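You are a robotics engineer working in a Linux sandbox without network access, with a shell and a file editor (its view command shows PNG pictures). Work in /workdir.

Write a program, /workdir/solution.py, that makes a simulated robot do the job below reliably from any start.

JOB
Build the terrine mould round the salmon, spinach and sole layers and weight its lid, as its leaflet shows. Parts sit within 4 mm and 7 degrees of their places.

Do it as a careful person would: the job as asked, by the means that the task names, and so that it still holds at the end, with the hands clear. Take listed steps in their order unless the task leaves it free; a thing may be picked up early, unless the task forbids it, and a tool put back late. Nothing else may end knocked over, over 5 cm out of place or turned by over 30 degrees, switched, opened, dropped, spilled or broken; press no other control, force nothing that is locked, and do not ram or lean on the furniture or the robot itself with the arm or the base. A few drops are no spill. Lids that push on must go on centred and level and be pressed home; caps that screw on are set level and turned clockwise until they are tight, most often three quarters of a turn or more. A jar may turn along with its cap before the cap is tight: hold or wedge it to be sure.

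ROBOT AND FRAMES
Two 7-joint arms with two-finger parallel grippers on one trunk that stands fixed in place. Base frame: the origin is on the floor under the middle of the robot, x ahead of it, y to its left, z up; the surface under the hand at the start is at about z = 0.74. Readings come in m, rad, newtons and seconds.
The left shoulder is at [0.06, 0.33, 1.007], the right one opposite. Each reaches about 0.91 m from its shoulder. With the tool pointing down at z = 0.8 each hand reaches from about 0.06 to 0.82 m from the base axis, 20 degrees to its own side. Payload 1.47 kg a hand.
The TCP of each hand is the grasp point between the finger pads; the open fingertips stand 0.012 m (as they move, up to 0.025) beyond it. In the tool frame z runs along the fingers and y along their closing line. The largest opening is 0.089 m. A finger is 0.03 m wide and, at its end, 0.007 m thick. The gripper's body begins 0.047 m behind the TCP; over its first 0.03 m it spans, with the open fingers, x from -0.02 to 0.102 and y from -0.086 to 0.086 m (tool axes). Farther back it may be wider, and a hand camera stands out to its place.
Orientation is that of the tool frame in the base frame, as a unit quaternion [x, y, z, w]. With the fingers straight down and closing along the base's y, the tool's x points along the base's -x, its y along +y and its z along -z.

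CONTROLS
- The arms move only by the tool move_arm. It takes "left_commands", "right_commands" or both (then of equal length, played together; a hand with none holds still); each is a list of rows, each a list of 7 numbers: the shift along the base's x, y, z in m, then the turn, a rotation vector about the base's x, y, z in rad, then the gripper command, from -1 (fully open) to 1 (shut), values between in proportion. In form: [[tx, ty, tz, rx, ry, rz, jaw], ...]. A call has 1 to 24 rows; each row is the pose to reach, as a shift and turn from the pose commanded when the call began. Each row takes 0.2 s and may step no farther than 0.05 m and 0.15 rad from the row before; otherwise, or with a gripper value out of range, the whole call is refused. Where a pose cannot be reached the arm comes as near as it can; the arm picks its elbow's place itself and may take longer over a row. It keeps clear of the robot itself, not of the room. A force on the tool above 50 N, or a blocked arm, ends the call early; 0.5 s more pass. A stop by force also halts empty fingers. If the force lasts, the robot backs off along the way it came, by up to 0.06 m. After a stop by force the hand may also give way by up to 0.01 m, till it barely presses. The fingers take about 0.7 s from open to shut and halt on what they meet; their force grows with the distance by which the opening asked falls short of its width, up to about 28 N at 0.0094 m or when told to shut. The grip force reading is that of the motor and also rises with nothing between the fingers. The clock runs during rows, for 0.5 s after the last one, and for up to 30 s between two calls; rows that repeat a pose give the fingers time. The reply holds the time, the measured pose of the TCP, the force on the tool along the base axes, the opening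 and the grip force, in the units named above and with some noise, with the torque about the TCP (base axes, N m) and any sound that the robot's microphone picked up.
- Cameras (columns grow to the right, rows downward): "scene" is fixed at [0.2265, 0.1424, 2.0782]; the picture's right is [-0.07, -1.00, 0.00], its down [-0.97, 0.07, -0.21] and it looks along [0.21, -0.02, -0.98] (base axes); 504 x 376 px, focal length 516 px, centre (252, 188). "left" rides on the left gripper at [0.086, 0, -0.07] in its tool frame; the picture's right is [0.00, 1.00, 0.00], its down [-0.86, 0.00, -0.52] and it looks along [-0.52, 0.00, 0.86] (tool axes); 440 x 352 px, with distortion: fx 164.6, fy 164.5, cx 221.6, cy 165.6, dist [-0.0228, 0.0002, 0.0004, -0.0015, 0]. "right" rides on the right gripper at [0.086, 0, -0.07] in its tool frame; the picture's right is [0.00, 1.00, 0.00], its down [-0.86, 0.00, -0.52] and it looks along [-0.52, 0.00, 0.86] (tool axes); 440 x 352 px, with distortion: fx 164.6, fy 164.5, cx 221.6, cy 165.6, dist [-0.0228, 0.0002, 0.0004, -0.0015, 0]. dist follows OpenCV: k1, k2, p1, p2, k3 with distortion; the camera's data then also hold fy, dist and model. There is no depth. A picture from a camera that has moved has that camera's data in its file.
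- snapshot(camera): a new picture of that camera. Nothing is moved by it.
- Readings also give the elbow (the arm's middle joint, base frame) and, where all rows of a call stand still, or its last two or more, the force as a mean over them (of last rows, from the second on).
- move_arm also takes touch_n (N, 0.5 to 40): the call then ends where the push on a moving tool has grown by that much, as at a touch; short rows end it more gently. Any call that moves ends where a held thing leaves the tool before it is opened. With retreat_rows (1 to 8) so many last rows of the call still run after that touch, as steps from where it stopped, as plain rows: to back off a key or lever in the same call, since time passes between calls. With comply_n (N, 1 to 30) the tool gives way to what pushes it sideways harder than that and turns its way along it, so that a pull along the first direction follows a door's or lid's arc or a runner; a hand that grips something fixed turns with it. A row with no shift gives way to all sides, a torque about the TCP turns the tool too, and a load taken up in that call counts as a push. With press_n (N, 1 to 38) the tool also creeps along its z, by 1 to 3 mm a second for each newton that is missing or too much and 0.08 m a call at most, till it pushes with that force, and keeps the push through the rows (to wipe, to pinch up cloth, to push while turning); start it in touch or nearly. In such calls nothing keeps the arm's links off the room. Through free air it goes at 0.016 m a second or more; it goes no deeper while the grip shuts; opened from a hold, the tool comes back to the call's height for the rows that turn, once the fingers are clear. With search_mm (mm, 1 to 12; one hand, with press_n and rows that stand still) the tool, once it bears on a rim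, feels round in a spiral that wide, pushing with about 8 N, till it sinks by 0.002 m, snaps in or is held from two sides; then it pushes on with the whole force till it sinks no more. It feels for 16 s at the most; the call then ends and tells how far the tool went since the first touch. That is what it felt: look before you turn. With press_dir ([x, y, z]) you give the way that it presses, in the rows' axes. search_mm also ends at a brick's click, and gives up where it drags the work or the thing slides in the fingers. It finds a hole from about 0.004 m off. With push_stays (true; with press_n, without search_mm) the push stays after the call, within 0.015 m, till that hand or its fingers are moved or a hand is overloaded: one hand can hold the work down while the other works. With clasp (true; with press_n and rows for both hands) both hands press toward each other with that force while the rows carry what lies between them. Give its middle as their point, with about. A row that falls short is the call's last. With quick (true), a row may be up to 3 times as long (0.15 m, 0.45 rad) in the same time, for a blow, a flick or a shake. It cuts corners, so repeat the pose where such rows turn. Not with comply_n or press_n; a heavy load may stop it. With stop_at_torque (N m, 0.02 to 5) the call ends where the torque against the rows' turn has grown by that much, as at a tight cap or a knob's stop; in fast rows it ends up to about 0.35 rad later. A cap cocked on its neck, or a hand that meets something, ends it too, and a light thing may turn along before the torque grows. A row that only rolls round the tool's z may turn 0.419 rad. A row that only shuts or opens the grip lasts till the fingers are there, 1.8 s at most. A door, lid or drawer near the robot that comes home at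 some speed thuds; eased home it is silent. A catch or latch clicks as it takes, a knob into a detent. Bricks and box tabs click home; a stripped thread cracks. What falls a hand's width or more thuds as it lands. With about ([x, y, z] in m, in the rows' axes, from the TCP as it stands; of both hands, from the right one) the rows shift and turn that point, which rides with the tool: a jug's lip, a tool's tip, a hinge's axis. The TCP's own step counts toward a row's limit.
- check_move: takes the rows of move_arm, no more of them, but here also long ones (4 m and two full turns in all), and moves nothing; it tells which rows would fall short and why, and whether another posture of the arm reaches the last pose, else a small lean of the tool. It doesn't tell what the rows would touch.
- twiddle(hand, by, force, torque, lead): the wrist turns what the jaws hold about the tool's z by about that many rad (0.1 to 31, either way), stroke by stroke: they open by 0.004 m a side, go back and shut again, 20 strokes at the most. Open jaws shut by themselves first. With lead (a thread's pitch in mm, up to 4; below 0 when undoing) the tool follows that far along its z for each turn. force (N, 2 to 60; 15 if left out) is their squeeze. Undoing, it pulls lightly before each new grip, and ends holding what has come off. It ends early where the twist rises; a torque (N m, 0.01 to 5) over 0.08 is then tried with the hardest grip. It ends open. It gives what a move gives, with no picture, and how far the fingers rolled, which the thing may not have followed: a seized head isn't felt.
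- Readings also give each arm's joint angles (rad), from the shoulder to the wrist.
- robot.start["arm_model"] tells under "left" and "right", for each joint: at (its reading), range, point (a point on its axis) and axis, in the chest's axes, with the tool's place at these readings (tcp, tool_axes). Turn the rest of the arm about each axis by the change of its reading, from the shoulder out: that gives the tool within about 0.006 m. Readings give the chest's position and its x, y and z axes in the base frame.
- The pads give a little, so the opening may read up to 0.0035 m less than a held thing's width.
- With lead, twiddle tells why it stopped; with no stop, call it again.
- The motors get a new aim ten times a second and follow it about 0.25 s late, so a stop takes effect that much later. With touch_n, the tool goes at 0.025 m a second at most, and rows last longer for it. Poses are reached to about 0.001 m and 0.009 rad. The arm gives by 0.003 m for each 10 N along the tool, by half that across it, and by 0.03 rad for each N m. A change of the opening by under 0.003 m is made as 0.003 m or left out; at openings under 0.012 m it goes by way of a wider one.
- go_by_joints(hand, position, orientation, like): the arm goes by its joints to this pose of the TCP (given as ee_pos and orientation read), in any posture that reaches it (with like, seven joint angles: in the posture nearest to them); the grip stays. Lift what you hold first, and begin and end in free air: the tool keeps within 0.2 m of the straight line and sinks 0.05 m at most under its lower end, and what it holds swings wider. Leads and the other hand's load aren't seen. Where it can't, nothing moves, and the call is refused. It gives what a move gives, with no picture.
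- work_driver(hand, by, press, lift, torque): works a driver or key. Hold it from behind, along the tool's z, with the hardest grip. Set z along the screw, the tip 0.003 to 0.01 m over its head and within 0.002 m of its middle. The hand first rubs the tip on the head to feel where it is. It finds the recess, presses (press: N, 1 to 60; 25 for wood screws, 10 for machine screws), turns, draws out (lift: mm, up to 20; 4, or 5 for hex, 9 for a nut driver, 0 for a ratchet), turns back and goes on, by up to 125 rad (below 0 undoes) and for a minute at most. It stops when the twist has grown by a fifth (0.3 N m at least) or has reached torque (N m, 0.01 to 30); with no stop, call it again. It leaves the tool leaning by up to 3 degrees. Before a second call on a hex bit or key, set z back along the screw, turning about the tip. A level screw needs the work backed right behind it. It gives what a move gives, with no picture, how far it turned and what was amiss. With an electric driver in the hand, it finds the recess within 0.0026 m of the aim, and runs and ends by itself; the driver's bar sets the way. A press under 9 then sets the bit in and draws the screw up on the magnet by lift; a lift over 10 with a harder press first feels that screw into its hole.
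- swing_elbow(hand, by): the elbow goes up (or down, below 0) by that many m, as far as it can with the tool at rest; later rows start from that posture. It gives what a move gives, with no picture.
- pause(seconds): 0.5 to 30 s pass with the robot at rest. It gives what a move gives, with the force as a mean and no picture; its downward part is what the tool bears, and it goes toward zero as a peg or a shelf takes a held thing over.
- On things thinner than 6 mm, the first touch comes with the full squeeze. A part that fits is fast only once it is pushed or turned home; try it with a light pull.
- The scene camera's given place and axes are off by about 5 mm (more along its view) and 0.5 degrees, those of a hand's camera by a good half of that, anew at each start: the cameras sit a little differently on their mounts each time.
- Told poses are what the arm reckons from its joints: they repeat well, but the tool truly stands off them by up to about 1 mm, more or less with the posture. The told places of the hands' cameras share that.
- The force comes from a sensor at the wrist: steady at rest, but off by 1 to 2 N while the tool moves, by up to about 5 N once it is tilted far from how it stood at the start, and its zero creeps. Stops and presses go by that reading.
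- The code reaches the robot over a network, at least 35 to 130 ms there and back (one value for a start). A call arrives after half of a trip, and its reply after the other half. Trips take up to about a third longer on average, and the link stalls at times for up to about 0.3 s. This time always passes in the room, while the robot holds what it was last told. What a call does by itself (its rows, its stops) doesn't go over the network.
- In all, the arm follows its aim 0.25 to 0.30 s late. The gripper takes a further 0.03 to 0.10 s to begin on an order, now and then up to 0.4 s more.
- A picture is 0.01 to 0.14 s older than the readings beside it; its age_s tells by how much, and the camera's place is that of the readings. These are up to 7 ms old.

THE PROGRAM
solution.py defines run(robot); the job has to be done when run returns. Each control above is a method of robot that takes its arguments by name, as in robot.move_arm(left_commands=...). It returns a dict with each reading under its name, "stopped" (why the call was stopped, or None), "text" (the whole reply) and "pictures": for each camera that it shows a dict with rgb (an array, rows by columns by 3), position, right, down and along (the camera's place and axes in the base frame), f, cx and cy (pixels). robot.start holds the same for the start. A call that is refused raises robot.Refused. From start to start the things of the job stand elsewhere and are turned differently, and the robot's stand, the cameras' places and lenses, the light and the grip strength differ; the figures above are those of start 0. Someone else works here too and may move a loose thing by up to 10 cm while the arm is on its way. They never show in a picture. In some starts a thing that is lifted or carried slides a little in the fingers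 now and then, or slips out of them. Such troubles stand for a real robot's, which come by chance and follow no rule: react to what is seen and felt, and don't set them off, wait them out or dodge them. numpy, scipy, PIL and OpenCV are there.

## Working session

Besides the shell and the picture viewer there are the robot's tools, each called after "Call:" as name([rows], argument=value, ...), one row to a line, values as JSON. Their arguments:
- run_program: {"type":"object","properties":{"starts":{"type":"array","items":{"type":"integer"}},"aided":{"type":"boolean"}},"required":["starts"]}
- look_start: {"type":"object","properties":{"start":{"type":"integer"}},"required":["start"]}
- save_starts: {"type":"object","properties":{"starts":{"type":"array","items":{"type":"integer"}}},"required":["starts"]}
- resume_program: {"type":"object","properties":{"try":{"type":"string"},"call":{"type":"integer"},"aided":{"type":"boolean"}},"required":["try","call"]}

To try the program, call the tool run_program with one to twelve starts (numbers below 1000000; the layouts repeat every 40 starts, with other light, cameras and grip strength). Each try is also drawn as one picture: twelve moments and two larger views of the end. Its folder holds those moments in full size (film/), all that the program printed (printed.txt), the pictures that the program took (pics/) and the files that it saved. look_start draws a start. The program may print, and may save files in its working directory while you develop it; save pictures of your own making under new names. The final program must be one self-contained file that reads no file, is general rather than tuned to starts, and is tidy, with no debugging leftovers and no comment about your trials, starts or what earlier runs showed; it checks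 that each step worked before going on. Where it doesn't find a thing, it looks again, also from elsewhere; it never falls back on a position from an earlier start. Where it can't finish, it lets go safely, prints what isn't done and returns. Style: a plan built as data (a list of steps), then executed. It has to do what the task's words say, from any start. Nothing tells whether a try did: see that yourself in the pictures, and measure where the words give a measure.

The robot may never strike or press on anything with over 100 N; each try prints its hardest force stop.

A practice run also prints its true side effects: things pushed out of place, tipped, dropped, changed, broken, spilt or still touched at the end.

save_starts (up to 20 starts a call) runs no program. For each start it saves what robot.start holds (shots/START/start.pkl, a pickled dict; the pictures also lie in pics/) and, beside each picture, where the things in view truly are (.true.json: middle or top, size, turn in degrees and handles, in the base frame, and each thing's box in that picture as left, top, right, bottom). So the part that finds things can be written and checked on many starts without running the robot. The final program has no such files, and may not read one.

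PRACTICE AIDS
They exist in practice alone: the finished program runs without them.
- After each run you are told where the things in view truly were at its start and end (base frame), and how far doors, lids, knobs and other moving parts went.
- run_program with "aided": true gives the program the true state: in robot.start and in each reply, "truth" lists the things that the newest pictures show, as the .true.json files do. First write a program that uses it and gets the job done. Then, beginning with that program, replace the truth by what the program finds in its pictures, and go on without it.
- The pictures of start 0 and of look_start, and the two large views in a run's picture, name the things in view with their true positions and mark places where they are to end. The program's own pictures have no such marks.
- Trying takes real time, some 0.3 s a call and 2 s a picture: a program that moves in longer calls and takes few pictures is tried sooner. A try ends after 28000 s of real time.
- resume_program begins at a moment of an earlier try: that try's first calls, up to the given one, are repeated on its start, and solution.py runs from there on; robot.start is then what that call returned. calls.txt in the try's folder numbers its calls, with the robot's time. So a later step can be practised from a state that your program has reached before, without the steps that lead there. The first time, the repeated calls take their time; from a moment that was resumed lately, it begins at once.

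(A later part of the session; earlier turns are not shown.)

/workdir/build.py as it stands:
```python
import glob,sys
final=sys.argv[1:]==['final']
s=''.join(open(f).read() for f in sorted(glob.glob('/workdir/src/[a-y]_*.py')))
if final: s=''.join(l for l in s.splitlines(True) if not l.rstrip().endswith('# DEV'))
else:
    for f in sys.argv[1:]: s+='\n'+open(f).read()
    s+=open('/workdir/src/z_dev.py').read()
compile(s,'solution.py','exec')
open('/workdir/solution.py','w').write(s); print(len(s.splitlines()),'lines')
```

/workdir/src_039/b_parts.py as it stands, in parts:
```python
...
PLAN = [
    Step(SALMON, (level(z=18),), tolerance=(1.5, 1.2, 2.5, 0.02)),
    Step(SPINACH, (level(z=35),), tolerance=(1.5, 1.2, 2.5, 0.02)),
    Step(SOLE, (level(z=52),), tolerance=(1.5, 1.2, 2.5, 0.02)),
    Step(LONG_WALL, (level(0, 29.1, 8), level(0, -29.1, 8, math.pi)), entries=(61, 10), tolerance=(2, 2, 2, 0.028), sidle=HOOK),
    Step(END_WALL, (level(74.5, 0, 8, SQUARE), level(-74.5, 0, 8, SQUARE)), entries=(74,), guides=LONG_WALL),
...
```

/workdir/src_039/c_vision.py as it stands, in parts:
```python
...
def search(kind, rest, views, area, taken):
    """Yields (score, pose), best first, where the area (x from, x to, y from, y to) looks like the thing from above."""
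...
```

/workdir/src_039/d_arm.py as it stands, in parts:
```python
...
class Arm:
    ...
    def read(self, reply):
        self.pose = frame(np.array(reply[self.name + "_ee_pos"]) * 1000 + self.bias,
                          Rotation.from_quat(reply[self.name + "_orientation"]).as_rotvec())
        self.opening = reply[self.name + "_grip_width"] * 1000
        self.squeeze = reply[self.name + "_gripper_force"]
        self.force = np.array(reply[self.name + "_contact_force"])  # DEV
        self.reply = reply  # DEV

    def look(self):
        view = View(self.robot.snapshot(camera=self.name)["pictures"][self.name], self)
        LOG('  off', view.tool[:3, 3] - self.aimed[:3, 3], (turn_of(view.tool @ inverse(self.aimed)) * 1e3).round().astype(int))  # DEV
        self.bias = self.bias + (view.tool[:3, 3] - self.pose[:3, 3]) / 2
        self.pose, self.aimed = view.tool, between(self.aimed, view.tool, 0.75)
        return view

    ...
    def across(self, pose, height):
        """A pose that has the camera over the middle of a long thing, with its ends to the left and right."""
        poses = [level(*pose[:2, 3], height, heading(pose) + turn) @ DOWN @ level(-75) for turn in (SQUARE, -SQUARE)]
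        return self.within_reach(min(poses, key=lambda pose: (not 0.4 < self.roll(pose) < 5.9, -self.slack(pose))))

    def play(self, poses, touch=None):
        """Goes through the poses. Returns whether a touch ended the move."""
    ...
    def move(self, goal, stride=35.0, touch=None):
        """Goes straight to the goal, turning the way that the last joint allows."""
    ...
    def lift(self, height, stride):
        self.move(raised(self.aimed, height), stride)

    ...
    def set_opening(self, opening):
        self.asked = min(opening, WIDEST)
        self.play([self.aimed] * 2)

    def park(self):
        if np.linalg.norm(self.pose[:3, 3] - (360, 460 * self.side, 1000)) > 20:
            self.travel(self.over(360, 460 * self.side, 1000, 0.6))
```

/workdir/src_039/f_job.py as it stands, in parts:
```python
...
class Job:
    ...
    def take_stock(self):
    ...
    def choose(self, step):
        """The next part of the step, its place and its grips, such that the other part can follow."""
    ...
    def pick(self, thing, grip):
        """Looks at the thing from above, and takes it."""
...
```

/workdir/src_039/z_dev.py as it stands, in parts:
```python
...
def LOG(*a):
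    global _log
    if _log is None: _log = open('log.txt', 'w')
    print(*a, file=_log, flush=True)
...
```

Call:
run_program(starts=[240,241,242,243,244,245,246,247,248,249])

```text
start 240: the program ran to its end; ended at 723 s after 412 calls; force stops 0; side effects: none; picture: runs/040_start240/film.png
truly, at the start (base frame, m): mould base middle [0.581, 0.084, 0.749], turned -94.0 degrees; long wall middle [0.608, 0.348, 0.785], turned -102.0 degrees; end wall middle [0.57, 0.402, 0.785], turned -102.0 degrees; wall clamp middle [0.429, 0.221, 0.757], turned -28.0 degrees; long wall middle [0.655, 0.339, 0.785], turned -102.0 degrees; end wall middle [0.552, 0.314, 0.785], turned -102.0 degrees; wall clamp middle [0.493, 0.288, 0.761], turned 179.0 degrees; salmon layer middle [0.553, -0.154, 0.752], turned -82.0 degrees; spinach layer middle [0.63, -0.143, 0.752], turned -82.0 degrees; sole layer middle [0.475, -0.166, 0.752], turned -82.0 degrees; press lid middle [0.445, 0.064, 0.759], turned -83.0 degrees; press weight middle [0.689, 0.167, 0.755], turned -133.0 degrees; press weight middle [0.702, 0.099, 0.755], turned 13.0 degrees; fillet tray middle [0.553, -0.154, 0.744], turned -82.0 degrees; draining rack middle [0.585, 0.353, 0.75], turned -102.0 degrees
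truly, at the end (base frame, m): mould base middle [0.581, 0.084, 0.749], turned -94.0 degrees; long wall middle [0.552, 0.085, 0.785], turned 86.0 degrees; end wall middle [0.586, 0.158, 0.785], turned -4.0 degrees; wall clamp middle [0.576, 0.009, 0.817], turned 86.0 degrees; long wall middle [0.61, 0.082, 0.785], turned -94.0 degrees; end wall middle [0.576, 0.009, 0.785], turned 176.0 degrees; wall clamp middle [0.586, 0.158, 0.817], turned 86.0 degrees; press lid middle [0.581, 0.084, 0.827], turned -93.0 degrees; press weight middle [0.584, 0.121, 0.833], turned 96.0 degrees; press weight middle [0.579, 0.046, 0.833], turned -73.0 degrees; wire rack middle [0.456, 0.59, 0.755], turned -90.0 degrees; draining rack middle [0.586, 0.353, 0.75], turned -102.0 degrees; drip plate middle [0.616, 0.595, 0.757], turned -90.0 degrees; wood chip cup middle [0.424, 0.737, 0.75], turned -90.0 degrees; press ram middle [0.611, -0.628, 0.789], turned -90.0 degrees; spirit burner middle [0.506, 0.737, 0.758], turned -90.0 degrees
The mould is built.

start 241: the program ran to its end; ended at 776 s after 430 calls; force stops 0; side effects: none; picture: runs/040_start241/film.png
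truly, at the start (base frame, m): mould base middle [0.623, -0.115, 0.749], turned -101.0 degrees; long wall middle [0.543, 0.127, 0.785], turned -92.0 degrees; end wall middle [0.497, 0.173, 0.785], turned -92.0 degrees; wall clamp middle [0.453, -0.021, 0.757], turned -99.0 degrees; long wall middle [0.591, 0.125, 0.785], turned -92.0 degrees; end wall middle [0.494, 0.083, 0.785], turned -92.0 degrees; wall clamp middle [0.373, -0.043, 0.757], turned -9.0 degrees; salmon layer middle [0.624, -0.373, 0.752], turned -89.0 degrees; spinach layer middle [0.702, -0.371, 0.752], turned -89.0 degrees; sole layer middle [0.546, -0.374, 0.752], turned -89.0 degrees; press lid middle [0.461, -0.151, 0.759], turned -21.0 degrees; press weight middle [0.704, 0.192, 0.755], turned 85.0 degrees; press weight middle [0.672, 0.063, 0.755], turned 33.0 degrees; draining rack middle [0.519, 0.128, 0.75], turned -92.0 degrees; fillet tray middle [0.624, -0.373, 0.744], turned -89.0 degrees; wire rack middle [0.456, 0.39, 0.755], turned -90.0 degrees
truly, at the end (base frame, m): mould base middle [0.623, -0.115, 0.749], turned -101.0 degrees; long wall middle [0.594, -0.11, 0.785], turned 79.0 degrees; end wall middle [0.608, -0.188, 0.785], turned -11.0 degrees; wall clamp middle [0.637, -0.042, 0.817], turned 80.0 degrees; long wall middle [0.651, -0.12, 0.785], turned -101.0 degrees; end wall middle [0.637, -0.042, 0.785], turned -10.0 degrees; wall clamp middle [0.609, -0.188, 0.817], turned 80.0 degrees; press lid middle [0.622, -0.115, 0.827], turned 79.0 degrees; press weight middle [0.629, -0.078, 0.833], turned -7.0 degrees; press weight middle [0.615, -0.152, 0.833], turned 135.0 degrees; wood chip cup middle [0.424, 0.537, 0.75], turned -90.0 degrees; wire rack middle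 [0.456, 0.39, 0.755], turned -90.0 degrees; spirit burner middle [0.506, 0.537, 0.758], turned -90.0 degrees; sardine tray middle [0.461, 0.673, 0.744], turned -90.0 degrees; drip plate middle [0.616, 0.395, 0.757], turned -90.0 degrees; fillet tray middle [0.624, -0.373, 0.744], turned -89.0 degrees
Once more: the spinach layer is not where it was
The mould is built.

start 242: the program ran to its end; ended at 701 s after 403 calls; force stops 0; side effects: none; picture: runs/040_start242/film.png
truly, at the start (base frame, m): mould base middle [0.693, -0.087, 0.749], turned -177.0 degrees; long wall middle [0.612, 0.12, 0.785], turned -109.0 degrees; end wall middle [0.582, 0.179, 0.785], turned -109.0 degrees; wall clamp middle [0.801, 0.161, 0.757], turned -155.0 degrees; long wall middle [0.657, 0.105, 0.785], turned -109.0 degrees; end wall middle [0.552, 0.094, 0.785], turned -109.0 degrees; wall clamp middle [0.496, 0.071, 0.761], turned -34.0 degrees; salmon layer middle [0.627, -0.349, 0.752], turned -90.0 degrees; spinach layer middle [0.705, -0.35, 0.752], turned -90.0 degrees; sole layer middle [0.549, -0.349, 0.752], turned -90.0 degrees; press lid middle [0.514, -0.123, 0.759], turned -76.0 degrees; press weight middle [0.816, -0.302, 0.755], turned -177.0 degrees; press weight middle [0.756, -0.21, 0.755], turned 66.0 degrees; fillet tray middle [0.627, -0.349, 0.744], turned -90.0 degrees; draining rack middle [0.589, 0.128, 0.75], turned -109.0 degrees; wire rack middle [0.556, 0.39, 0.755], turned -90.0 degrees
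truly, at the end (base frame, m): mould base middle [0.693, -0.087, 0.749], turned -177.0 degrees; long wall middle [0.692, -0.057, 0.785], turned -177.0 degrees; end wall middle [0.619, -0.091, 0.785], turned 93.0 degrees; wall clamp middle [0.619, -0.091, 0.817], turned -177.0 degrees; long wall middle [0.695, -0.116, 0.785], turned -177.0 degrees; end wall middle [0.768, -0.082, 0.785], turned 93.0 degrees; wall clamp middle [0.768, -0.083, 0.817], turned -177.0 degrees; sole layer middle [0.693, -0.088, 0.8], turned 4.0 degrees; press lid middle [0.693, -0.087, 0.827], turned 3.0 degrees; press weight middle [0.73, -0.085, 0.833], turned -174.0 degrees; press weight middle [0.655, -0.089, 0.833], turned -172.0 degrees; wood chip cup middle [0.524, 0.537, 0.75], turned -90.0 degrees; wire rack middle [0.556, 0.39, 0.755], turned -90.0 degrees; spirit burner middle [0.606, 0.537, 0.758], turned -90.0 degrees; sardine middle [0.533, 0.673, 0.752], turned -90.0 degrees; fillet tray middle [0.627, -0.349, 0.744], turned -90.0 degrees
The mould is built.

start 243: the program ran to its end; ended at 736 s after 402 calls; force stops 0; side effects: none; picture: runs/040_start243/film.png
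truly, at the start (base frame, m): mould base middle [0.538, 0.089, 0.749], turned -90.0 degrees; long wall middle [0.52, 0.315, 0.785], turned -90.0 degrees; end wall middle [0.472, 0.36, 0.785], turned -90.0 degrees; wall clamp middle [0.737, 0.327, 0.757], turned 13.0 degrees; long wall middle [0.568, 0.315, 0.785], turned -90.0 degrees; end wall middle [0.472, 0.27, 0.785], turned -90.0 degrees; wall clamp middle [0.469, 0.452, 0.757], turned -132.0 degrees; salmon layer middle [0.481, -0.156, 0.752], turned -94.0 degrees; spinach layer middle [0.559, -0.161, 0.752], turned -94.0 degrees; sole layer middle [0.403, -0.151, 0.752], turned -94.0 degrees; press lid middle [0.397, 0.14, 0.759], turned -25.0 degrees; press weight middle [0.65, 0.004, 0.755], turned 4.0 degrees; press weight middle [0.676, -0.105, 0.755], turned 41.0 degrees; draining rack middle [0.496, 0.315, 0.75], turned -90.0 degrees; fillet tray middle [0.481, -0.156, 0.744], turned -94.0 degrees
truly, at the end (base frame, m): mould base middle [0.538, 0.089, 0.749], turned -90.0 degrees; long wall middle [0.509, 0.089, 0.785], turned 90.0 degrees; end wall middle [0.539, 0.015, 0.785], turned -180.0 degrees; wall clamp middle [0.538, 0.015, 0.817], turned 90.0 degrees; long wall middle [0.567, 0.089, 0.785], turned -90.0 degrees; end wall middle [0.538, 0.164, 0.785], turned -180.0 degrees; wall clamp middle [0.537, 0.164, 0.817], turned -89.0 degrees; press lid middle [0.54, 0.09, 0.827], turned -90.0 degrees; press weight middle [0.539, 0.127, 0.833], turned -100.0 degrees; press weight middle [0.54, 0.052, 0.833], turned 139.0 degrees; wire rack middle [0.406, 0.59, 0.755], turned -90.0 degrees; draining rack middle [0.496, 0.315, 0.75], turned -90.0 degrees; drip plate middle [0.566, 0.595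, 0.757], turned -90.0 degrees; press ram middle [0.561, -0.628, 0.789], turned -90.0 degrees; wood chip cup middle [0.374, 0.737, 0.75], turned -90.0 degrees; spirit burner middle [0.456, 0.737, 0.758], turned -90.0 degrees
The mould is built.

start 244: the program ran to its end; ended at 746 s after 427 calls; force stops 0; side effects: none; picture: runs/040_start244/film.png
truly, at the start (base frame, m): mould base middle [0.661, -0.092, 0.749], turned 92.0 degrees; long wall middle [0.634, 0.171, 0.785], turned -96.0 degrees; end wall middle [0.591, 0.22, 0.785], turned -96.0 degrees; wall clamp middle [0.445, -0.012, 0.757], turned -105.0 degrees; long wall middle [0.682, 0.166, 0.785], turned -96.0 degrees; end wall middle [0.582, 0.131, 0.785], turned -96.0 degrees; wall clamp middle [0.457, 0.137, 0.757], turned 138.0 degrees; salmon layer middle [0.609, -0.322, 0.752], turned -89.0 degrees; spinach layer middle [0.687, -0.321, 0.752], turned -89.0 degrees; sole layer middle [0.531, -0.323, 0.752], turned -89.0 degrees; press lid middle [0.793, 0.032, 0.759], turned 88.0 degrees; press weight middle [0.799, -0.318, 0.755], turned -85.0 degrees; press weight middle [0.54, -0.023, 0.755], turned -25.0 degrees; draining rack middle [0.61, 0.173, 0.75], turned -96.0 degrees; fillet tray middle [0.609, -0.322, 0.744], turned -89.0 degrees
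truly, at the end (base frame, m): mould base middle [0.661, -0.092, 0.749], turned 92.0 degrees; long wall middle [0.69, -0.091, 0.785], turned -88.0 degrees; end wall middle [0.659, -0.018, 0.785], turned -178.0 degrees; wall clamp middle [0.663, -0.166, 0.817], turned -88.0 degrees; long wall middle [0.632, -0.093, 0.785], turned 92.0 degrees; end wall middle [0.663, -0.167, 0.785], turned -179.0 degrees; wall clamp middle [0.658, -0.017, 0.817], turned -88.0 degrees; press lid middle [0.66, -0.092, 0.827], turned 92.0 degrees; press weight middle [0.662, -0.13, 0.833], turned -143.0 degrees; press weight middle [0.659, -0.055, 0.833], turned -105.0 degrees; wire rack middle [0.506, 0.44, 0.755], turned -90.0 degrees; wood chip cup middle [0.474, 0.587, 0.75], turned -90.0 degrees; spirit burner middle [0.556, 0.587, 0.758], turned -90.0 degrees; fillet tray middle [0.609, -0.322, 0.744], turned -89.0 degrees; sardine middle [0.483, 0.723, 0.752], turned -90.0 degrees; drip plate middle [0.666, 0.445, 0.757], turned -90.0 degrees
Once more: the sole layer is not where it was
The mould is built.

start 245: the program ran to its end; ended at 754 s after 428 calls; force stops 0; side effects: none; picture: runs/040_start245/film.png
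truly, at the start (base frame, m): mould base middle [0.462, -0.117, 0.749], turned -127.0 degrees; long wall middle [0.47, 0.115, 0.785], turned -90.0 degrees; end wall middle [0.422, 0.16, 0.785], turned -90.0 degrees; wall clamp middle [0.6, 0.102, 0.757], turned 178.0 degrees; long wall middle [0.518, 0.115, 0.785], turned -90.0 degrees; end wall middle [0.422, 0.07, 0.785], turned -90.0 degrees; wall clamp middle [0.297, 0.092, 0.757], turned 38.0 degrees; salmon layer middle [0.423, -0.364, 0.752], turned -94.0 degrees; spinach layer middle [0.5, -0.37, 0.752], turned -94.0 degrees; sole layer middle [0.345, -0.358, 0.752], turned -94.0 degrees; press lid middle [0.314, -0.115, 0.759], turned 91.0 degrees; press weight middle [0.614, -0.068, 0.755], turned -117.0 degrees; press weight middle [0.619, -0.162, 0.755], turned -25.0 degrees; fillet tray middle [0.423, -0.364, 0.744], turned -94.0 degrees; draining rack middle [0.446, 0.115, 0.75], turned -90.0 degrees
truly, at the end (base frame, m): mould base middle [0.462, -0.117, 0.749], turned -127.0 degrees; long wall middle [0.439, -0.1, 0.785], turned 53.0 degrees; end wall middle [0.417, -0.177, 0.785], turned 144.0 degrees; wall clamp middle [0.507, -0.058, 0.817], turned -126.0 degrees; long wall middle [0.486, -0.135, 0.785], turned -127.0 degrees; end wall middle [0.507, -0.057, 0.785], turned 143.0 degrees; wall clamp middle [0.418, -0.177, 0.817], turned 54.0 degrees; press lid middle [0.463, -0.118, 0.827], turned -127.0 degrees; press weight middle [0.44, -0.148, 0.833], turned -71.0 degrees; press weight middle [0.485, -0.088, 0.833], turned 141.0 degrees; spirit burner middle [0.406, 0.537, 0.758], turned -90.0 degrees; wood chip cup middle [0.324, 0.537, 0.75], turned -90.0 degrees; wire rack middle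 [0.356, 0.39, 0.755], turned -90.0 degrees; fillet tray middle [0.423, -0.364, 0.744], turned -94.0 degrees; drip plate middle [0.516, 0.395, 0.757], turned -90.0 degrees; sardine middle [0.333, 0.673, 0.752], turned -90.0 degrees
Once more: the weight is not where it was
The mould is built.

start 246: the program ran to its end; ended at 727 s after 405 calls; force stops 0; side effects: none; picture: runs/040_start246/film.png
truly, at the start (base frame, m): mould base middle [0.577, -0.014, 0.749], turned -91.0 degrees; long wall middle [0.52, 0.215, 0.785], turned -90.0 degrees; end wall middle [0.472, 0.26, 0.785], turned -90.0 degrees; wall clamp middle [0.343, 0.205, 0.757], turned -140.0 degrees; long wall middle [0.568, 0.215, 0.785], turned -90.0 degrees; end wall middle [0.472, 0.17, 0.785], turned -90.0 degrees; wall clamp middle [0.423, 0.059, 0.757], turned -126.0 degrees; salmon layer middle [0.497, -0.273, 0.752], turned -87.0 degrees; spinach layer middle [0.575, -0.268, 0.752], turned -87.0 degrees; sole layer middle [0.419, -0.277, 0.752], turned -87.0 degrees; press lid middle [0.43, -0.083, 0.759], turned -10.0 degrees; press weight middle [0.667, 0.242, 0.755], turned -98.0 degrees; press weight middle [0.669, -0.246, 0.755], turned -16.0 degrees; fillet tray middle [0.497, -0.273, 0.744], turned -87.0 degrees; draining rack middle [0.496, 0.215, 0.75], turned -90.0 degrees
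truly, at the end (base frame, m): mould base middle [0.577, -0.014, 0.749], turned -91.0 degrees; long wall middle [0.547, -0.013, 0.785], turned 89.0 degrees; end wall middle [0.575, -0.088, 0.785], turned 179.0 degrees; wall clamp middle [0.578, 0.06, 0.817], turned 88.0 degrees; long wall middle [0.606, -0.014, 0.785], turned 89.0 degrees; end wall middle [0.577, 0.06, 0.785], turned -1.0 degrees; wall clamp middle [0.575, -0.088, 0.817], turned -91.0 degrees; press lid middle [0.576, -0.013, 0.827], turned -92.0 degrees; press weight middle [0.578, 0.024, 0.833], turned -24.0 degrees; press weight middle [0.575, -0.051, 0.833], turned 104.0 degrees; wire rack middle [0.406, 0.49, 0.755], turned -90.0 degrees; drip plate middle [0.566, 0.495, 0.757], turned -90.0 degrees; fillet tray middle [0.497, -0.273, 0.744], turned -87.0 degrees; draining rack middle [0.496, 0.215, 0.75], turned -90.0 degrees; press ram middle [0.561, -0.728, 0.789], turned -90.0 degrees
The mould is built.

start 247: the program ran to its end; ended at 675 s after 397 calls; force stops 0; side effects: none; picture: runs/040_start247/film.png
truly, at the start (base frame, m): mould base middle [0.641, -0.118, 0.749], turned -102.0 degrees; long wall middle [0.62, 0.115, 0.785], turned -90.0 degrees; end wall middle [0.572, 0.16, 0.785], turned -90.0 degrees; wall clamp middle [0.453, 0.219, 0.757], turned -53.0 degrees; long wall middle [0.668, 0.115, 0.785], turned -90.0 degrees; end wall middle [0.572, 0.07, 0.785], turned -90.0 degrees; wall clamp middle [0.465, 0.002, 0.757], turned -173.0 degrees; salmon layer middle [0.599, -0.36, 0.752], turned -90.0 degrees; spinach layer middle [0.677, -0.359, 0.752], turned -90.0 degrees; sole layer middle [0.521, -0.36, 0.752], turned -90.0 degrees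; press lid middle [0.481, -0.148, 0.759], turned -179.0 degrees; press weight middle [0.76, -0.174, 0.755], turned -2.0 degrees; press weight middle [0.777, -0.073, 0.755], turned -160.0 degrees; draining rack middle [0.596, 0.115, 0.75], turned -90.0 degrees; fillet tray middle [0.599, -0.36, 0.744], turned -90.0 degrees; wire rack middle [0.506, 0.39, 0.755], turned -90.0 degrees
truly, at the end (base frame, m): mould base middle [0.641, -0.118, 0.749], turned -102.0 degrees; long wall middle [0.67, -0.124, 0.785], turned -102.0 degrees; end wall middle [0.657, -0.046, 0.785], turned -12.0 degrees; wall clamp middle [0.657, -0.045, 0.817], turned 78.0 degrees; long wall middle [0.613, -0.112, 0.785], turned -102.0 degrees; end wall middle [0.625, -0.191, 0.785], turned 168.0 degrees; wall clamp middle [0.627, -0.191, 0.817], turned -102.0 degrees; sole layer middle [0.642, -0.118, 0.8], turned -100.0 degrees; press lid middle [0.642, -0.117, 0.827], turned -102.0 degrees; press weight middle [0.635, -0.153, 0.833], turned -97.0 degrees; press weight middle [0.65, -0.081, 0.833], turned -75.0 degrees; wire rack middle [0.506, 0.39, 0.755], turned -90.0 degrees; fillet tray middle [0.599, -0.36, 0.744], turned -90.0 degrees; drip plate middle [0.666, 0.395, 0.757], turned -90.0 degrees
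The mould is built.

start 248: the program ran to its end; ended at 675 s after 397 calls; force stops 0; side effects: none; picture: runs/040_start248/film.png
truly, at the start (base frame, m): mould base middle [0.618, -0.016, 0.749], turned 88.0 degrees; long wall middle [0.648, 0.251, 0.785], turned -87.0 degrees; end wall middle [0.598, 0.294, 0.785], turned -87.0 degrees; wall clamp middle [0.459, 0.143, 0.757], turned -132.0 degrees; long wall middle [0.696, 0.254, 0.785], turned -87.0 degrees; end wall middle [0.602, 0.204, 0.785], turned -87.0 degrees; wall clamp middle [0.741, 0.081, 0.757], turned 157.0 degrees; salmon layer middle [0.558, -0.275, 0.752], turned -86.0 degrees; spinach layer middle [0.636, -0.27, 0.752], turned -86.0 degrees; sole layer middle [0.48, -0.28, 0.752], turned -86.0 degrees; press lid middle [0.474, -0.088, 0.759], turned -110.0 degrees; press weight middle [0.76, -0.015, 0.755], turned 80.0 degrees; press weight middle [0.473, 0.035, 0.755], turned -53.0 degrees; fillet tray middle [0.558, -0.275, 0.744], turned -86.0 degrees; wood chip cup middle [0.474, 0.637, 0.75], turned -90.0 degrees; spirit burner middle [0.556, 0.637, 0.758], turned -90.0 degrees
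truly, at the end (base frame, m): mould base middle [0.618, -0.016, 0.749], turned 88.0 degrees; long wall middle [0.589, -0.015, 0.785], turned 88.0 degrees; end wall middle [0.616, -0.091, 0.785], turned 177.0 degrees; wall clamp middle [0.621, 0.058, 0.817], turned -92.0 degrees; long wall middle [0.647, -0.017, 0.785], turned -92.0 degrees; end wall middle [0.621, 0.058, 0.785], turned 178.0 degrees; wall clamp middle [0.616, -0.091, 0.817], turned 87.0 degrees; press lid middle [0.618, -0.017, 0.827], turned -92.0 degrees; press weight middle [0.62, 0.02, 0.833], turned -27.0 degrees; press weight middle [0.617, -0.054, 0.833], turned -4.0 degrees; wire rack middle [0.506, 0.49, 0.755], turned -90.0 degrees; fillet tray middle [0.558, -0.275, 0.744], turned -86.0 degrees; drip plate middle [0.666, 0.495, 0.757], turned -90.0 degrees; draining rack middle [0.624, 0.25, 0.75], turned -87.0 degrees
The mould is built.

start 249: the program ran to its end; ended at 768 s after 441 calls; force stops 0; side effects: none; picture: runs/040_start249/film.png
truly, at the start (base frame, m): mould base middle [0.586, 0.025, 0.749], turned -90.0 degrees; long wall middle [0.541, 0.297, 0.785], turned -82.0 degrees; end wall middle [0.488, 0.335, 0.785], turned -82.0 degrees; wall clamp middle [0.711, 0.149, 0.757], turned 38.0 degrees; long wall middle [0.589, 0.303, 0.785], turned -82.0 degrees; end wall middle [0.5, 0.245, 0.785], turned -82.0 degrees; wall clamp middle [0.426, 0.12, 0.757], turned -148.0 degrees; salmon layer middle [0.545, -0.194, 0.752], turned -92.0 degrees; spinach layer middle [0.623, -0.196, 0.752], turned -92.0 degrees; sole layer middle [0.467, -0.192, 0.752], turned -92.0 degrees; press lid middle [0.445, -0.009, 0.759], turned 36.0 degrees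; press weight middle [0.706, 0.055, 0.755], turned 165.0 degrees; press weight middle [0.759, -0.214, 0.755], turned -99.0 degrees; draining rack middle [0.518, 0.293, 0.75], turned -82.0 degrees; fillet tray middle [0.545, -0.194, 0.744], turned -92.0 degrees
truly, at the end (base frame, m): mould base middle [0.586, 0.025, 0.749], turned -90.0 degrees; long wall middle [0.557, 0.025, 0.785], turned 90.0 degrees; end wall middle [0.586, -0.05, 0.785], turned -180.0 degrees; wall clamp middle [0.586, -0.049, 0.817], turned 90.0 degrees; long wall middle [0.615, 0.025, 0.785], turned -90.0 degrees; end wall middle [0.587, 0.099, 0.785], turned 180.0 degrees; wall clamp middle [0.586, 0.1, 0.817], turned -90.0 degrees; press lid middle [0.586, 0.026, 0.827], turned 90.0 degrees; press weight middle [0.587, -0.012, 0.833], turned -97.0 degrees; press weight middle [0.586, 0.064, 0.833], turned 15.0 degrees; wire rack middle [0.456, 0.54, 0.755], turned -90.0 degrees; draining rack middle [0.518, 0.293, 0.75], turned -82.0 degrees; drip plate middle [0.616, 0.545, 0.757], turned -90.0 degrees; press ram middle [0.611, -0.678, 0.789], turned -90.0 degrees; fillet tray middle [0.545, -0.194, 0.744], turned -92.0 degrees
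The mould is built.
```

```bash
cd /workdir; grep -hE "TROUBLE|settled|Traceback|REFUSED" runs/040*/log.txt | sort | uniq -c; echo; for k in salmon spinach sole "long wall" "end wall" clamp lid weight; do grep -h "INSPECT $k" runs/040*/log.txt | python3 -c "
import sys,re,numpy as np
L=[l for l in sys.stdin]
a=np.array([[float(x) for x in re.search(r'\[(.*?)\]',l).group(1).split()] for l in L]); s=[float(re.search(r' (\d\.\d+) \[',l).group(1)) for l in L]
print('$k',len(L),'max',abs(a).max(0),'min share',min(s))"; done; grep -h "^slip.* w 4[5-9]" runs/040*/log.txt | sed 's/.* w //' | sort -t/ -k2 -n | tail -3; grep -h "^load" runs/040*/log.txt | awk '$(NF-1)>1.2' | sort | uniq -c; python3 build.py final; python3 lint.py 2>/dev/null
```

```text
      1 TROUBLE the sole layer is not where it was
      1 TROUBLE the spinach layer is not where it was
      1 TROUBLE the weight is not where it was
      1 settled 740.0 0.9
      1 settled 744.0 1.8

salmon 10 max [ 1.5  0.7  0.5 12. ] min share 0.81
spinach 10 max [0.4 0.6 0.6 5.8] min share 0.68
sole 10 max [ 1.   0.7  0.7 10.2] min share 0.49
long wall 32 max [ 0.8  2.   1.2 23.5] min share 0.61
end wall 20 max [ 1.6  1.   1.3 17.5] min share 0.76
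clamp 20 max [ 1.   1.6  1.8 18.6] min share 0.76
lid 10 max [1.2 1.5 0.5 9.5] min share 0.71
weight 20 max [1.5 1.9 1.3 3.8] min share 0.59
45.9/7.1
46.1/7.5
46.1/7.7
      1 load clamp 3.5 0.35/0.18
      1 load clamp 3.5 0.35/0.20
      1 load end wall 4.0 0.44/0.18
      1 load end wall 4.5 0.54/0.34
      1 load lid 2.5 0.70/0.27
      1 load lid 3.0 0.76/0.32
      1 load lid 3.0 0.80/0.50
      1 load long wall 2.0 0.56/0.31
      1 load spinach layer 3.5 0.51/0.41
      1 load spinach layer 3.5 0.59/0.41
      1 load spinach layer 4.5 0.71/0.43
      1 load weight 5.0 0.60/0.23
      1 load weight 6.5 0.58/0.55
1272 lines
unused def run
attrs never read set()
long lines []
[]
```

```bash
cd /workdir; sed -n 70,216p src/c_vision.py
```

```text
            return places, weights, places, np.zeros((0, len(offsets)))
        normal = tangent[:, ::-1] * (-1, 1)
        rates = np.stack([dot(self.project(places + step) - pixels, normal) * 10 for step in np.eye(3) / 10], 1)
        line = pixels[:, None] + normal[:, None] * offsets[:, None]
        dx, dy = (sum(sample(slope, line + k * tangent[:, None]) for k in (-0.8, 0, 0.8)) / 3 for slope in self.slopes)
        across, beside = (np.linalg.norm(dx * way[:, :1, None] + dy * way[:, 1:, None], axis=2) for way in (normal, tangent))
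        return places, weights, rates, np.maximum(across - 0.5 * beside, 0) * self.shows(line)


def leverage(places, rates, pivot):
    """Pixels crossed per shift along, and turn about, the axes of the pivot."""
    return np.hstack([rates @ pivot[:3, :3], np.cross(places - pivot[:3, 3], rates) @ pivot[:3, :3]])


def sweep(lever, weights, contrast, offsets, now, reach):
    """The step, in spreads, that lays most edge points on edges of the picture."""
    telling = weights * np.sqrt(dot(lever @ np.linalg.inv(lever.T @ lever + 30 * np.eye(len(now))), lever))
    worth = contrast / (contrast + 5) * (telling / telling.mean())[:, None]
    rows = np.arange(len(lever))

    def best(steps):
        columns = np.clip(((steps @ lever.T - offsets[0]) / (offsets[1] - offsets[0])).round(), 0, len(offsets) - 1)
        return steps[np.argmax(worth[rows, columns.astype(int)].mean(1) - 0.004 * dot(now + steps, now + steps))]

    step = best(np.random.default_rng(0).normal(size=(2500, lever.shape[1])) * reach * np.linspace(0, 1, 2500)[:, None] ** 0.4)
    for way in list(np.linalg.eigh(lever.T @ lever)[1].T[::-1]) * 2:
        step = best(step + np.sinh(np.linspace(-3, 3, 101))[:, None] * reach / 5 * way)
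    return step


def refine(lever, weights, contrast, offsets, now, radius):
    """A robust least-squares step, in spreads, toward the nearest edges; and the share of points that lie on one."""
    left, middle, right = contrast[:, :-2], contrast[:, 1:-1], contrast[:, 2:]
    peaks = np.where((middle > left) & (middle >= right), middle * np.exp(-2 * (offsets[1:-1] / radius) ** 2), 0)
    rows, columns = np.arange(len(lever)), peaks.argmax(1)
    left, middle, right = left[rows, columns], middle[rows, columns], right[rows, columns]
    miss = offsets[columns + 1] + (offsets[1] - offsets[0]) / 2 * (left - right) / np.minimum(left + right - 2 * middle, -1e-6)
    trust = np.clip((middle - 2) / 8, 0, 1) * (peaks.max(1) > 0.1)
    step = np.zeros(lever.shape[1])
    for _ in range(6):
        pull = weights * trust / (1 + ((miss - lever @ step) / (0.3 * radius)) ** 2) ** 2
        step = np.linalg.solve(lever.T @ (lever * pull[:, None]) + np.eye(len(step)), lever.T @ (pull * miss) - now)
    return step, np.average((trust > 0.1) & (abs(miss - lever @ step) < 0.8), weights=weights)


def fit(shape, pose, views, others, spread, mount_spread=None):
    """Lays the shape's edges on those of the pictures. Returns its pose and the share of edge points seen.

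    The spread tells how far the pose may be off along and about level axes through the middle of its foot.
    With mount_spread, the place of the camera on its hand is corrected too.
    """
    pivot = level(*apply(pose, shape.middle)[:2], apply(pose, shape.places)[:, 2].min(), heading(pose))
    spreads = np.r_[spread, () if mount_spread is None else mount_spread]
    now, found, share = np.zeros(len(spreads)), pose, 0.0
    for reach, radius in ((1.0, 30), (0.4, 12), (0, 3), (0, 2), (0, 2)):
        offsets = np.arange(-radius - 1, radius + 1.1, 0.5)
        parts = []
        for view in views:
            places, weights, rates, contrast = view.profiles(shape.at(found), others, offsets, soft=reach > 0)
            lever = np.hstack([leverage(places, rates, pivot), -leverage(places, rates, view.camera)])
            parts.append((lever[:, :len(spreads)] * spreads, weights, contrast))
        edges = [np.concatenate(values) for values in zip(*parts)]
        if len(edges[0]) < 12:
            return pose, 0.0
        if reach:
            step = sweep(*edges, offsets, now, reach)
        else:
            step, share = refine(*edges, offsets, now, radius)
        now += step
        found = pivot @ frame(*(now * spreads)[:6].reshape(2, 3)) @ inverse(pivot) @ pose
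        if mount_spread is not None:
            views[0].arm.mount = views[0].arm.mount @ frame(*(step * spreads)[6:].reshape(2, 3))
    return found, share


def best_fit(shape, poses, views, others, spread):
    return max((fit(shape, pose, views, others, spread) for pose in poses), key=lambda match: match[1])


def slide_scores(shape, pose, view, others, drops):
    """How well the picture shows the shape lower than the pose by each of these lengths."""
    scores = []
    for drop in drops:
        _, weights, rates, contrast = view.profiles(shape.at(raised(pose, -drop)), others, np.array([-0.4, 0, 0.4, -1.6, 1.6]))
        peak = np.maximum(contrast[:, :3].max(1) - contrast[:, 3:].mean(1), 0)
        telling = weights * np.minimum(abs(rates[:, 2]), 0.5) ** 2
        scores.append((telling * peak / (peak + 4)).sum() / (telling.sum() + 0.5))
    return np.array(scores)


def plan_maps(views, likenesses, ground):
    """The pictures laid on a level grid: edge direction (cosine and sine of twice its angle) and likeness of colour."""
    total, weights = 0.0, 0.02
    for view, likeness in zip(views, likenesses):
        pixels = view.project(ground)
        flat = cv2.GaussianBlur(np.log(sample(view.image, pixels) + 30), (0, 0), 0.6)
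        dx, dy = (cv2.Scharr(flat, -1, axis, 1 - axis, scale=1 / 32) for axis in (0, 1))
        power = dot(dx, dx) + dot(dy, dy) + 0.025 ** 2
        maps = np.dstack([(dot(dx, dx) - dot(dy, dy)) / power, 2 * dot(dx, dy) / power, sample(likeness, pixels)])
        rays = view.camera[:3, 3] - ground
        weight = cv2.erode(view.shows(pixels).astype(np.uint8), np.ones((3, 3))) * (rays[..., 2] ** 2 / dot(rays, rays)) ** 2
        total, weights = total + maps * weight[..., None], weights + weight[..., None]
    maps = cv2.GaussianBlur((total / weights).astype(np.float32), (0, 0), 0.7)
    maps[..., :2] -= 0.7 * cv2.GaussianBlur(maps, (0, 0), 5)[..., :2]
    return maps.transpose(2, 0, 1).copy()


def search(kind, rest, views, area, taken):
    """Yields (score, pose), best first, where the area (x from, x to, y from, y to) looks like the thing from above."""
    shape = (kind.sketch or kind.shape).at(rest)
    upper = shape.ways[:, 1:, 2].max(1) > 0.1
    tops = Shape(shape.solids, shape.places[upper], shape.ways[upper], shape.roundings[upper])
    places, along = tops.outline(np.array([0, 0, 1e5]))
    places, along = (values[::len(places) // 60 or 1] for values in (places, unit(along)))
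    cell, span = 2.0, np.linalg.norm(places[:, :2], axis=1).max()
    border, inset = math.ceil(span / cell), 0.85 if span > 120 else 0.6
    xs, ys = (np.arange(area[k] - border * cell, area[k + 1] + border * cell, cell) for k in (0, 2))
    grid = np.stack(np.meshgrid(xs, ys, indexing="ij"), -1)
    likenesses = [view.likeness(kind.colour) for view in views]
    heights, crosswise = (places[:, 2] / 4).round(), (abs(along[:, 1]) > 0.7).astype(int)
    maps = {z: plan_maps(views, likenesses, np.dstack([grid, np.full(grid.shape[:2], places[heights == z, 2].mean())]))
            for z in set(heights)}
    spots = grid[border:-border, border:-border]
    best, best_yaw = np.zeros((2, *spots.shape[:2]))

    def shifted(layer, place):
        i, j = (border + round(value / cell) for value in place[:2])
        return layer[i:i + len(spots), j:j + spots.shape[1]]

    for yaw in np.arange(0, 2 * math.pi / (kind.turns if rest[2, 2] > 0.999 else 1), 5 / span):
        edges, colour = np.zeros((2, *best.shape), np.float32), np.zeros(best.shape, np.float32)
        for place, way, z, group in zip(apply(level(yaw=yaw), places), along, heights, crosswise):
            twice = 2 * (math.atan2(way[1], way[0]) + yaw)
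            edges[group] -= math.cos(twice) * shifted(maps[z][0], place) + math.sin(twice) * shifted(maps[z][1], place)
            colour += shifted(maps[z][2], place * inset)
        weaker = (edges / np.bincount(crosswise)[:, None, None].astype(np.float32)).min(0)
        score = (edges.sum(0) / len(places) + weaker) / 2 * np.sqrt(colour / len(places))
        best_yaw[score > best] = yaw
        best = np.maximum(best, score)
    spots, best, best_yaw = spots.reshape(-1, 2), best.ravel(), best_yaw.ravel()
    for z in np.linspace(shape.places[:, 2].min() + 3, shape.places[:, 2].max() - 3, 3):
        best[taken.distance(np.c_[spots, np.full(len(spots), z)]) < 2] = 0
    while best.max() > 0:
        k = best.argmax()
        yield best[k], level(*spots[k], 0, best_yaw[k]) @ rest
        best[np.linalg.norm(spots - spots[k], axis=1) < 25] = 0
```

```bash
cd /workdir; for d in runs/040* runs/029* runs/028*; do echo -n "$d: "; python3 - $d <<'EOF'
import sys,re,numpy as np
L=open(sys.argv[1]+'/log.txt').read().split('CHOOSE')
out=[]
for s in L:
    if 'layer' in s[:20]:
        a=np.array([(float(w),float(f)) for w,f in re.findall(r' w (4[3-9]\.\d)/([\d.]+)',s)])
        if len(a): out.append('%s w%.1f-%.1f f%.1f-%.1f'%(s[1:4],a[:,0].min(),a[:,0].max(),a[:,1].min(),a[:,1].max()))
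print(' | '.join(out))
EOF
done
```

```text
runs/040_start240: sal w46.0-46.0 f6.1-7.0 | spi w46.4-46.4 f3.8-4.4 | sol w46.4-46.4 f3.9-4.6
runs/040_start241: sal w46.0-46.0 f5.7-6.6 | spi w46.0-46.4 f5.0-6.3 | sol w46.4-46.4 f5.3-6.5
runs/040_start242: sal w46.0-46.0 f5.6-6.3 | spi w46.0-46.0 f6.7-7.2 | sol w46.0-46.0 f6.1-6.4
runs/040_start243: sal w46.0-46.0 f6.0-6.7 | spi w46.0-46.0 f5.6-6.6 | sol w46.0-46.0 f5.9-6.6
runs/040_start244: sal w46.4-46.7 f3.5-4.2 | spi w46.4-46.4 f4.5-5.3 | sol w46.7-46.7 f3.8-4.5
runs/040_start245: sal w46.8-46.8 f2.9-4.2 | spi w46.4-46.4 f4.0-4.4 | sol w46.4-46.4 f3.9-4.8
runs/040_start246: sal w45.9-46.6 f4.8-7.3 | spi w46.2-46.2 f4.1-4.8 | sol w46.2-46.2 f4.9-5.8
runs/040_start247: sal w46.0-46.4 f5.5-6.4 | spi w46.0-46.0 f6.0-6.6 | sol w46.0-46.0 f5.9-6.7
runs/040_start248: sal w45.9-46.4 f5.0-5.8 | spi w46.4-46.4 f4.6-6.2 | sol w45.9-45.9 f6.3-7.1
runs/040_start249: sal w46.1-46.1 f6.5-7.7 | spi w46.1-46.1 f5.4-6.7 | sol w46.1-46.1 f7.3-7.8
runs/029_start220: sal w46.4-46.9 f3.6-4.4 | spi w46.4-46.4 f4.2-5.1 | sol w46.4-46.4 f4.7-5.6
runs/029_start221: sal w46.0-46.0 f6.4-6.9 | spi w46.4-46.4 f5.5-6.5 | sol w46.0-46.0 f7.1-7.5
runs/029_start222: sal w46.4-46.4 f5.0-6.1 | spi w46.4-46.4 f5.2-5.9 | sol w46.4-46.4 f5.1-5.9
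runs/029_start223: sal w46.3-46.3 f3.9-4.8 | spi w44.4-46.3 f0.1-4.8 | spi w46.3-46.3 f3.3-4.6 | sol w46.3-46.3 f4.5-5.2
runs/029_start224: sal w46.0-46.0 f6.0-6.3 | spi w46.0-46.4 f6.4-7.4 | spi w46.0-46.4 f5.5-6.2 | sol w46.0-46.4 f5.4-6.1
runs/029_start225: sal w44.8-46.8 f0.1-4.7 | sal w46.4-46.8 f3.5-4.5 | spi w46.4-46.8 f3.5-4.4 | sol w46.4-46.4 f4.5-5.6
runs/029_start226: sal w46.4-46.4 f3.3-4.4 | spi w46.4-46.4 f4.5-5.6 | sol w46.4-46.4 f4.9-5.5
runs/029_start227: sal w46.5-46.5 f4.0-4.8 | spi w46.5-46.8 f3.7-4.6 | sol w46.5-46.5 f4.7-5.3
runs/029_start228: sal w46.4-46.4 f3.6-4.8 | spi w46.4-46.8 f4.0-4.6 | sol w46.4-46.4 f4.6-5.4
runs/029_start229: sal w46.3-46.3 f4.6-5.4 | spi w46.3-46.3 f4.5-4.9 | sol w46.3-46.3 f4.0-4.6 | sol w46.3-46.3 f5.0-5.9
runs/028_start210: sal w46.5-46.5 f3.8-4.3 | spi w46.5-46.5 f4.7-5.5 | sol w46.5-46.5 f5.1-5.7
runs/028_start211: sal w46.4-46.4 f3.7-4.5 | spi w46.4-46.4 f4.3-5.3 | sol w46.4-46.4 f4.6-5.8
runs/028_start212: sal w46.8-46.8 f2.9-4.2 | spi w46.5-46.8 f3.6-4.6 | sol w46.5-46.8 f3.8-4.3
runs/028_start213: sal w46.3-46.3 f3.5-4.6 | spi w46.3-46.3 f4.5-5.3 | sol w46.3-46.3 f4.6-5.7
runs/028_start214: sal w46.5-46.8 f3.7-4.8 | spi w46.5-46.5 f3.6-4.5 | sol w46.5-46.5 f4.6-5.4
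runs/028_start215: sal w46.8-46.8 f3.3-4.5 | spi w46.4-46.4 f4.0-4.9 | sol w46.4-46.4 f3.8-5.0
runs/028_start216: sal w44.8-45.9 f0.0-7.1 | sal w45.9-45.9 f6.6-7.7 | spi w45.9-45.9 f5.7-6.5 | sol w45.9-45.9 f6.0-6.6
runs/028_start217: sal w46.8-46.8 f3.1-4.3 | spi w46.4-46.8 f3.5-4.3 | sol w46.4-46.4 f4.1-4.9
runs/028_start218: sal w46.0-46.0 f5.3-6.5 | spi w46.0-46.0 f6.4-7.1 | sol w46.0-46.0 f5.8-6.4
runs/028_start219: sal w46.4-46.4 f4.7-6.2 | spi w46.9-46.9 f8.3-9.6 | spi w46.0-46.0 f6.7-7.0 | sol w46.4-46.4 f3.5-4.7
```

```bash
cd /workdir; cat > q12.py <<'EOF'
import sys,re,glob,numpy as np
for d in sorted(glob.glob('runs/040*')+glob.glob('runs/029*')+glob.glob('runs/028*')):
    T=open(d+'/log.txt').read(); L=T.split('CHOOSE')
    for h in 'lr':
        lay=[];free=[];full=[];wall=[];wide=[]
        for s in L[1:]:
            a=np.array([(float(w),float(f)) for w,f in re.findall(r'move %s .* w ([\d.]+)/([\d.]+)'%h,s)]).reshape(-1,2)
            if 'layer' in s[:20]:
                b=a[(a[:,0]>45.5)&(a[:,0]<47.5)]
                if len(b): lay.append(b.mean(0))
                free+=list(a[abs(a[:,0]-61)<1.5,0][:3])
            if 'weight' in s[:20]: full+=list(a[(a[:,1]>10),1])
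            if 'wall' in s[:20]: wall+=list(a[(a[:,1]>3)&(a[:,0]<6)])
        wide=re.findall(r'move %s .* w (8[78]\.\d)'%h,T)
        if lay: print(d[5:],h,'layer w %.2f f %.1f'%tuple(np.mean(lay,0)),'free %.2f'%np.mean(free),'wide',wide[:1],'full %.1f'%np.mean(full) if full else '','wall %.1f/%.1f'%tuple(np.mean(wall,0)) if wall else '')
EOF
python3 q12.py 2>/dev/null | sort -k7 -n
```

```text
028_start212 r layer w 46.64 f 3.9 free 60.60 wide ['88.7'] full 21.9 wall 4.0/19.9
028_start217 r layer w 46.50 f 3.9 free 60.72 wide ['88.9']  
040_start245 r layer w 46.53 f 4.0 free 60.53 wide ['88.8'] full 22.8 
028_start215 r layer w 46.53 f 4.1 free 60.60 wide ['88.8']  
028_start217 l layer w 46.60 f 4.1 free 60.63 wide ['88.9'] full 25.0 wall 3.9/23.0
029_start225 l layer w 46.75 f 4.1 free 60.72 wide ['88.7'] full 27.6 wall 4.0/25.9
040_start240 r layer w 46.40 f 4.1 free 60.72 wide ['88.9']  
029_start227 r layer w 46.54 f 4.2 free 60.72 wide ['88.8']  
040_start244 r layer w 46.51 f 4.3 free 60.60 wide ['88.7'] full 26.8 wall 4.0/24.9
028_start214 r layer w 46.51 f 4.4 free 60.65 wide ['88.8'] full 27.9 wall 3.9/25.6
029_start223 l layer w 46.30 f 4.5 free 60.60 wide ['88.8'] full 27.9 wall 4.1/26.0
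029_start225 r layer w 46.47 f 4.5 free 60.70 wide ['88.7']  
029_start228 l layer w 46.42 f 4.5 free 60.64 wide ['88.8'] full 27.9 wall 4.0/25.9
029_start220 r layer w 46.42 f 4.6 free 60.57 wide ['88.9']  
029_start227 l layer w 46.50 f 4.6 free 60.63 wide ['88.8'] full 27.8 wall 3.9/25.9
028_start211 r layer w 46.40 f 4.7 free 60.43 wide ['88.9'] full 27.9 wall 4.0/25.9
028_start213 r layer w 46.30 f 4.7 free 60.47 wide ['88.9'] full 26.8 wall 3.9/24.6
029_start226 r layer w 46.40 f 4.7 free 60.44 wide ['88.8']  
029_start229 r layer w 46.30 f 4.7 free 60.41 wide ['88.8'] full 21.8 
028_start210 l layer w 46.50 f 4.8 free 60.47 wide ['88.8'] full 27.8 wall 4.0/25.9
029_start229 l layer w 46.30 f 5.4 free 60.70 wide ['88.8'] full 21.7 wall 4.1/19.9
040_start246 r layer w 46.13 f 5.4 free 60.23 wide ['88.8'] full 27.8 
028_start219 l layer w 46.20 f 5.5 free 60.15 wide ['88.9'] full 27.8 wall 4.0/26.0
040_start240 l layer w 46.20 f 5.5 free 60.40 wide ['88.9'] full 27.9 wall 3.9/25.9
029_start222 r layer w 46.40 f 5.6 free 60.27 wide ['88.7'] full 28.0 
029_start224 l layer w 46.06 f 5.8 free 60.60 wide ['88.8'] full 27.8 wall 4.0/25.9
040_start248 r layer w 46.09 f 5.9 free 60.20 wide ['88.8']  
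040_start241 r layer w 46.17 f 6.0 free 60.40 wide ['88.7'] full 27.9 wall 4.0/25.9
028_start218 l layer w 46.00 f 6.1 free 60.70 wide ['88.8'] full 28.0 wall 3.9/25.8
040_start243 r layer w 46.00 f 6.2 free 60.60 wide ['88.8'] full 27.9 
040_start247 r layer w 46.02 f 6.2 free 60.37 wide ['88.8'] full 27.7 wall 4.0/26.0
028_start218 r layer w 46.00 f 6.3 free 60.24 wide ['88.8'] full 27.9 
029_start224 r layer w 46.04 f 6.3 free 60.34 wide ['88.8'] full 27.8 
040_start243 l layer w 46.00 f 6.3 free 60.34 wide ['88.8'] full 27.8 wall 4.0/25.8
040_start242 r layer w 46.00 f 6.4 free 60.13 wide ['88.8'] full 27.9 wall 4.0/26.1
029_start221 r layer w 46.13 f 6.6 free 60.30 wide ['88.8'] full 28.0 wall 4.0/26.1
040_start249 r layer w 46.10 f 6.6 free 60.26 wide ['88.7'] full 27.7 
028_start216 r layer w 45.90 f 6.7 free 60.27 wide ['88.8'] full 28.1 wall 3.2/25.0
028_start219 r layer w 46.65 f 7.0 free 60.50 wide ['88.9'] full 27.7 
040_start249 l layer w 46.10 f 7.6 free 60.90 wide ['88.7'] full 27.8 wall 4.1/25.9
```

```bash
cd /workdir; cat > x_dent.py <<'EOF'
def run(robot):
    job = Job(robot); job.take_stock()
    for step, series in zip(PLAN[:2], ((46.2, 45.7, 45.2, 44.5, 45.7, 43, 45.7, 41, 45.7, 38, 45.7, 0, 45.7), ())):
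        if not series: continue
        thing, place, (grip,) = job.choose(step)
        grip.hold = replace(grip.hold, squeeze=series[0])
        with contextlib.suppress(Trouble):
            job.pick(thing, grip)
        arm = grip.arm
        for s in series:
            arm.set_opening(61); arm.set_opening(s); arm.play([arm.aimed] * 8)
            LOG('DENT', s, arm.opening, arm.squeeze)
        arm.set_opening(61); arm.lift(60, 15); arm.look(); arm.move(arm.across(thing.pose, 830)); arm.look(); arm.park()
EOF
python3 build.py x_dent.py
```

```text
1341 lines
```

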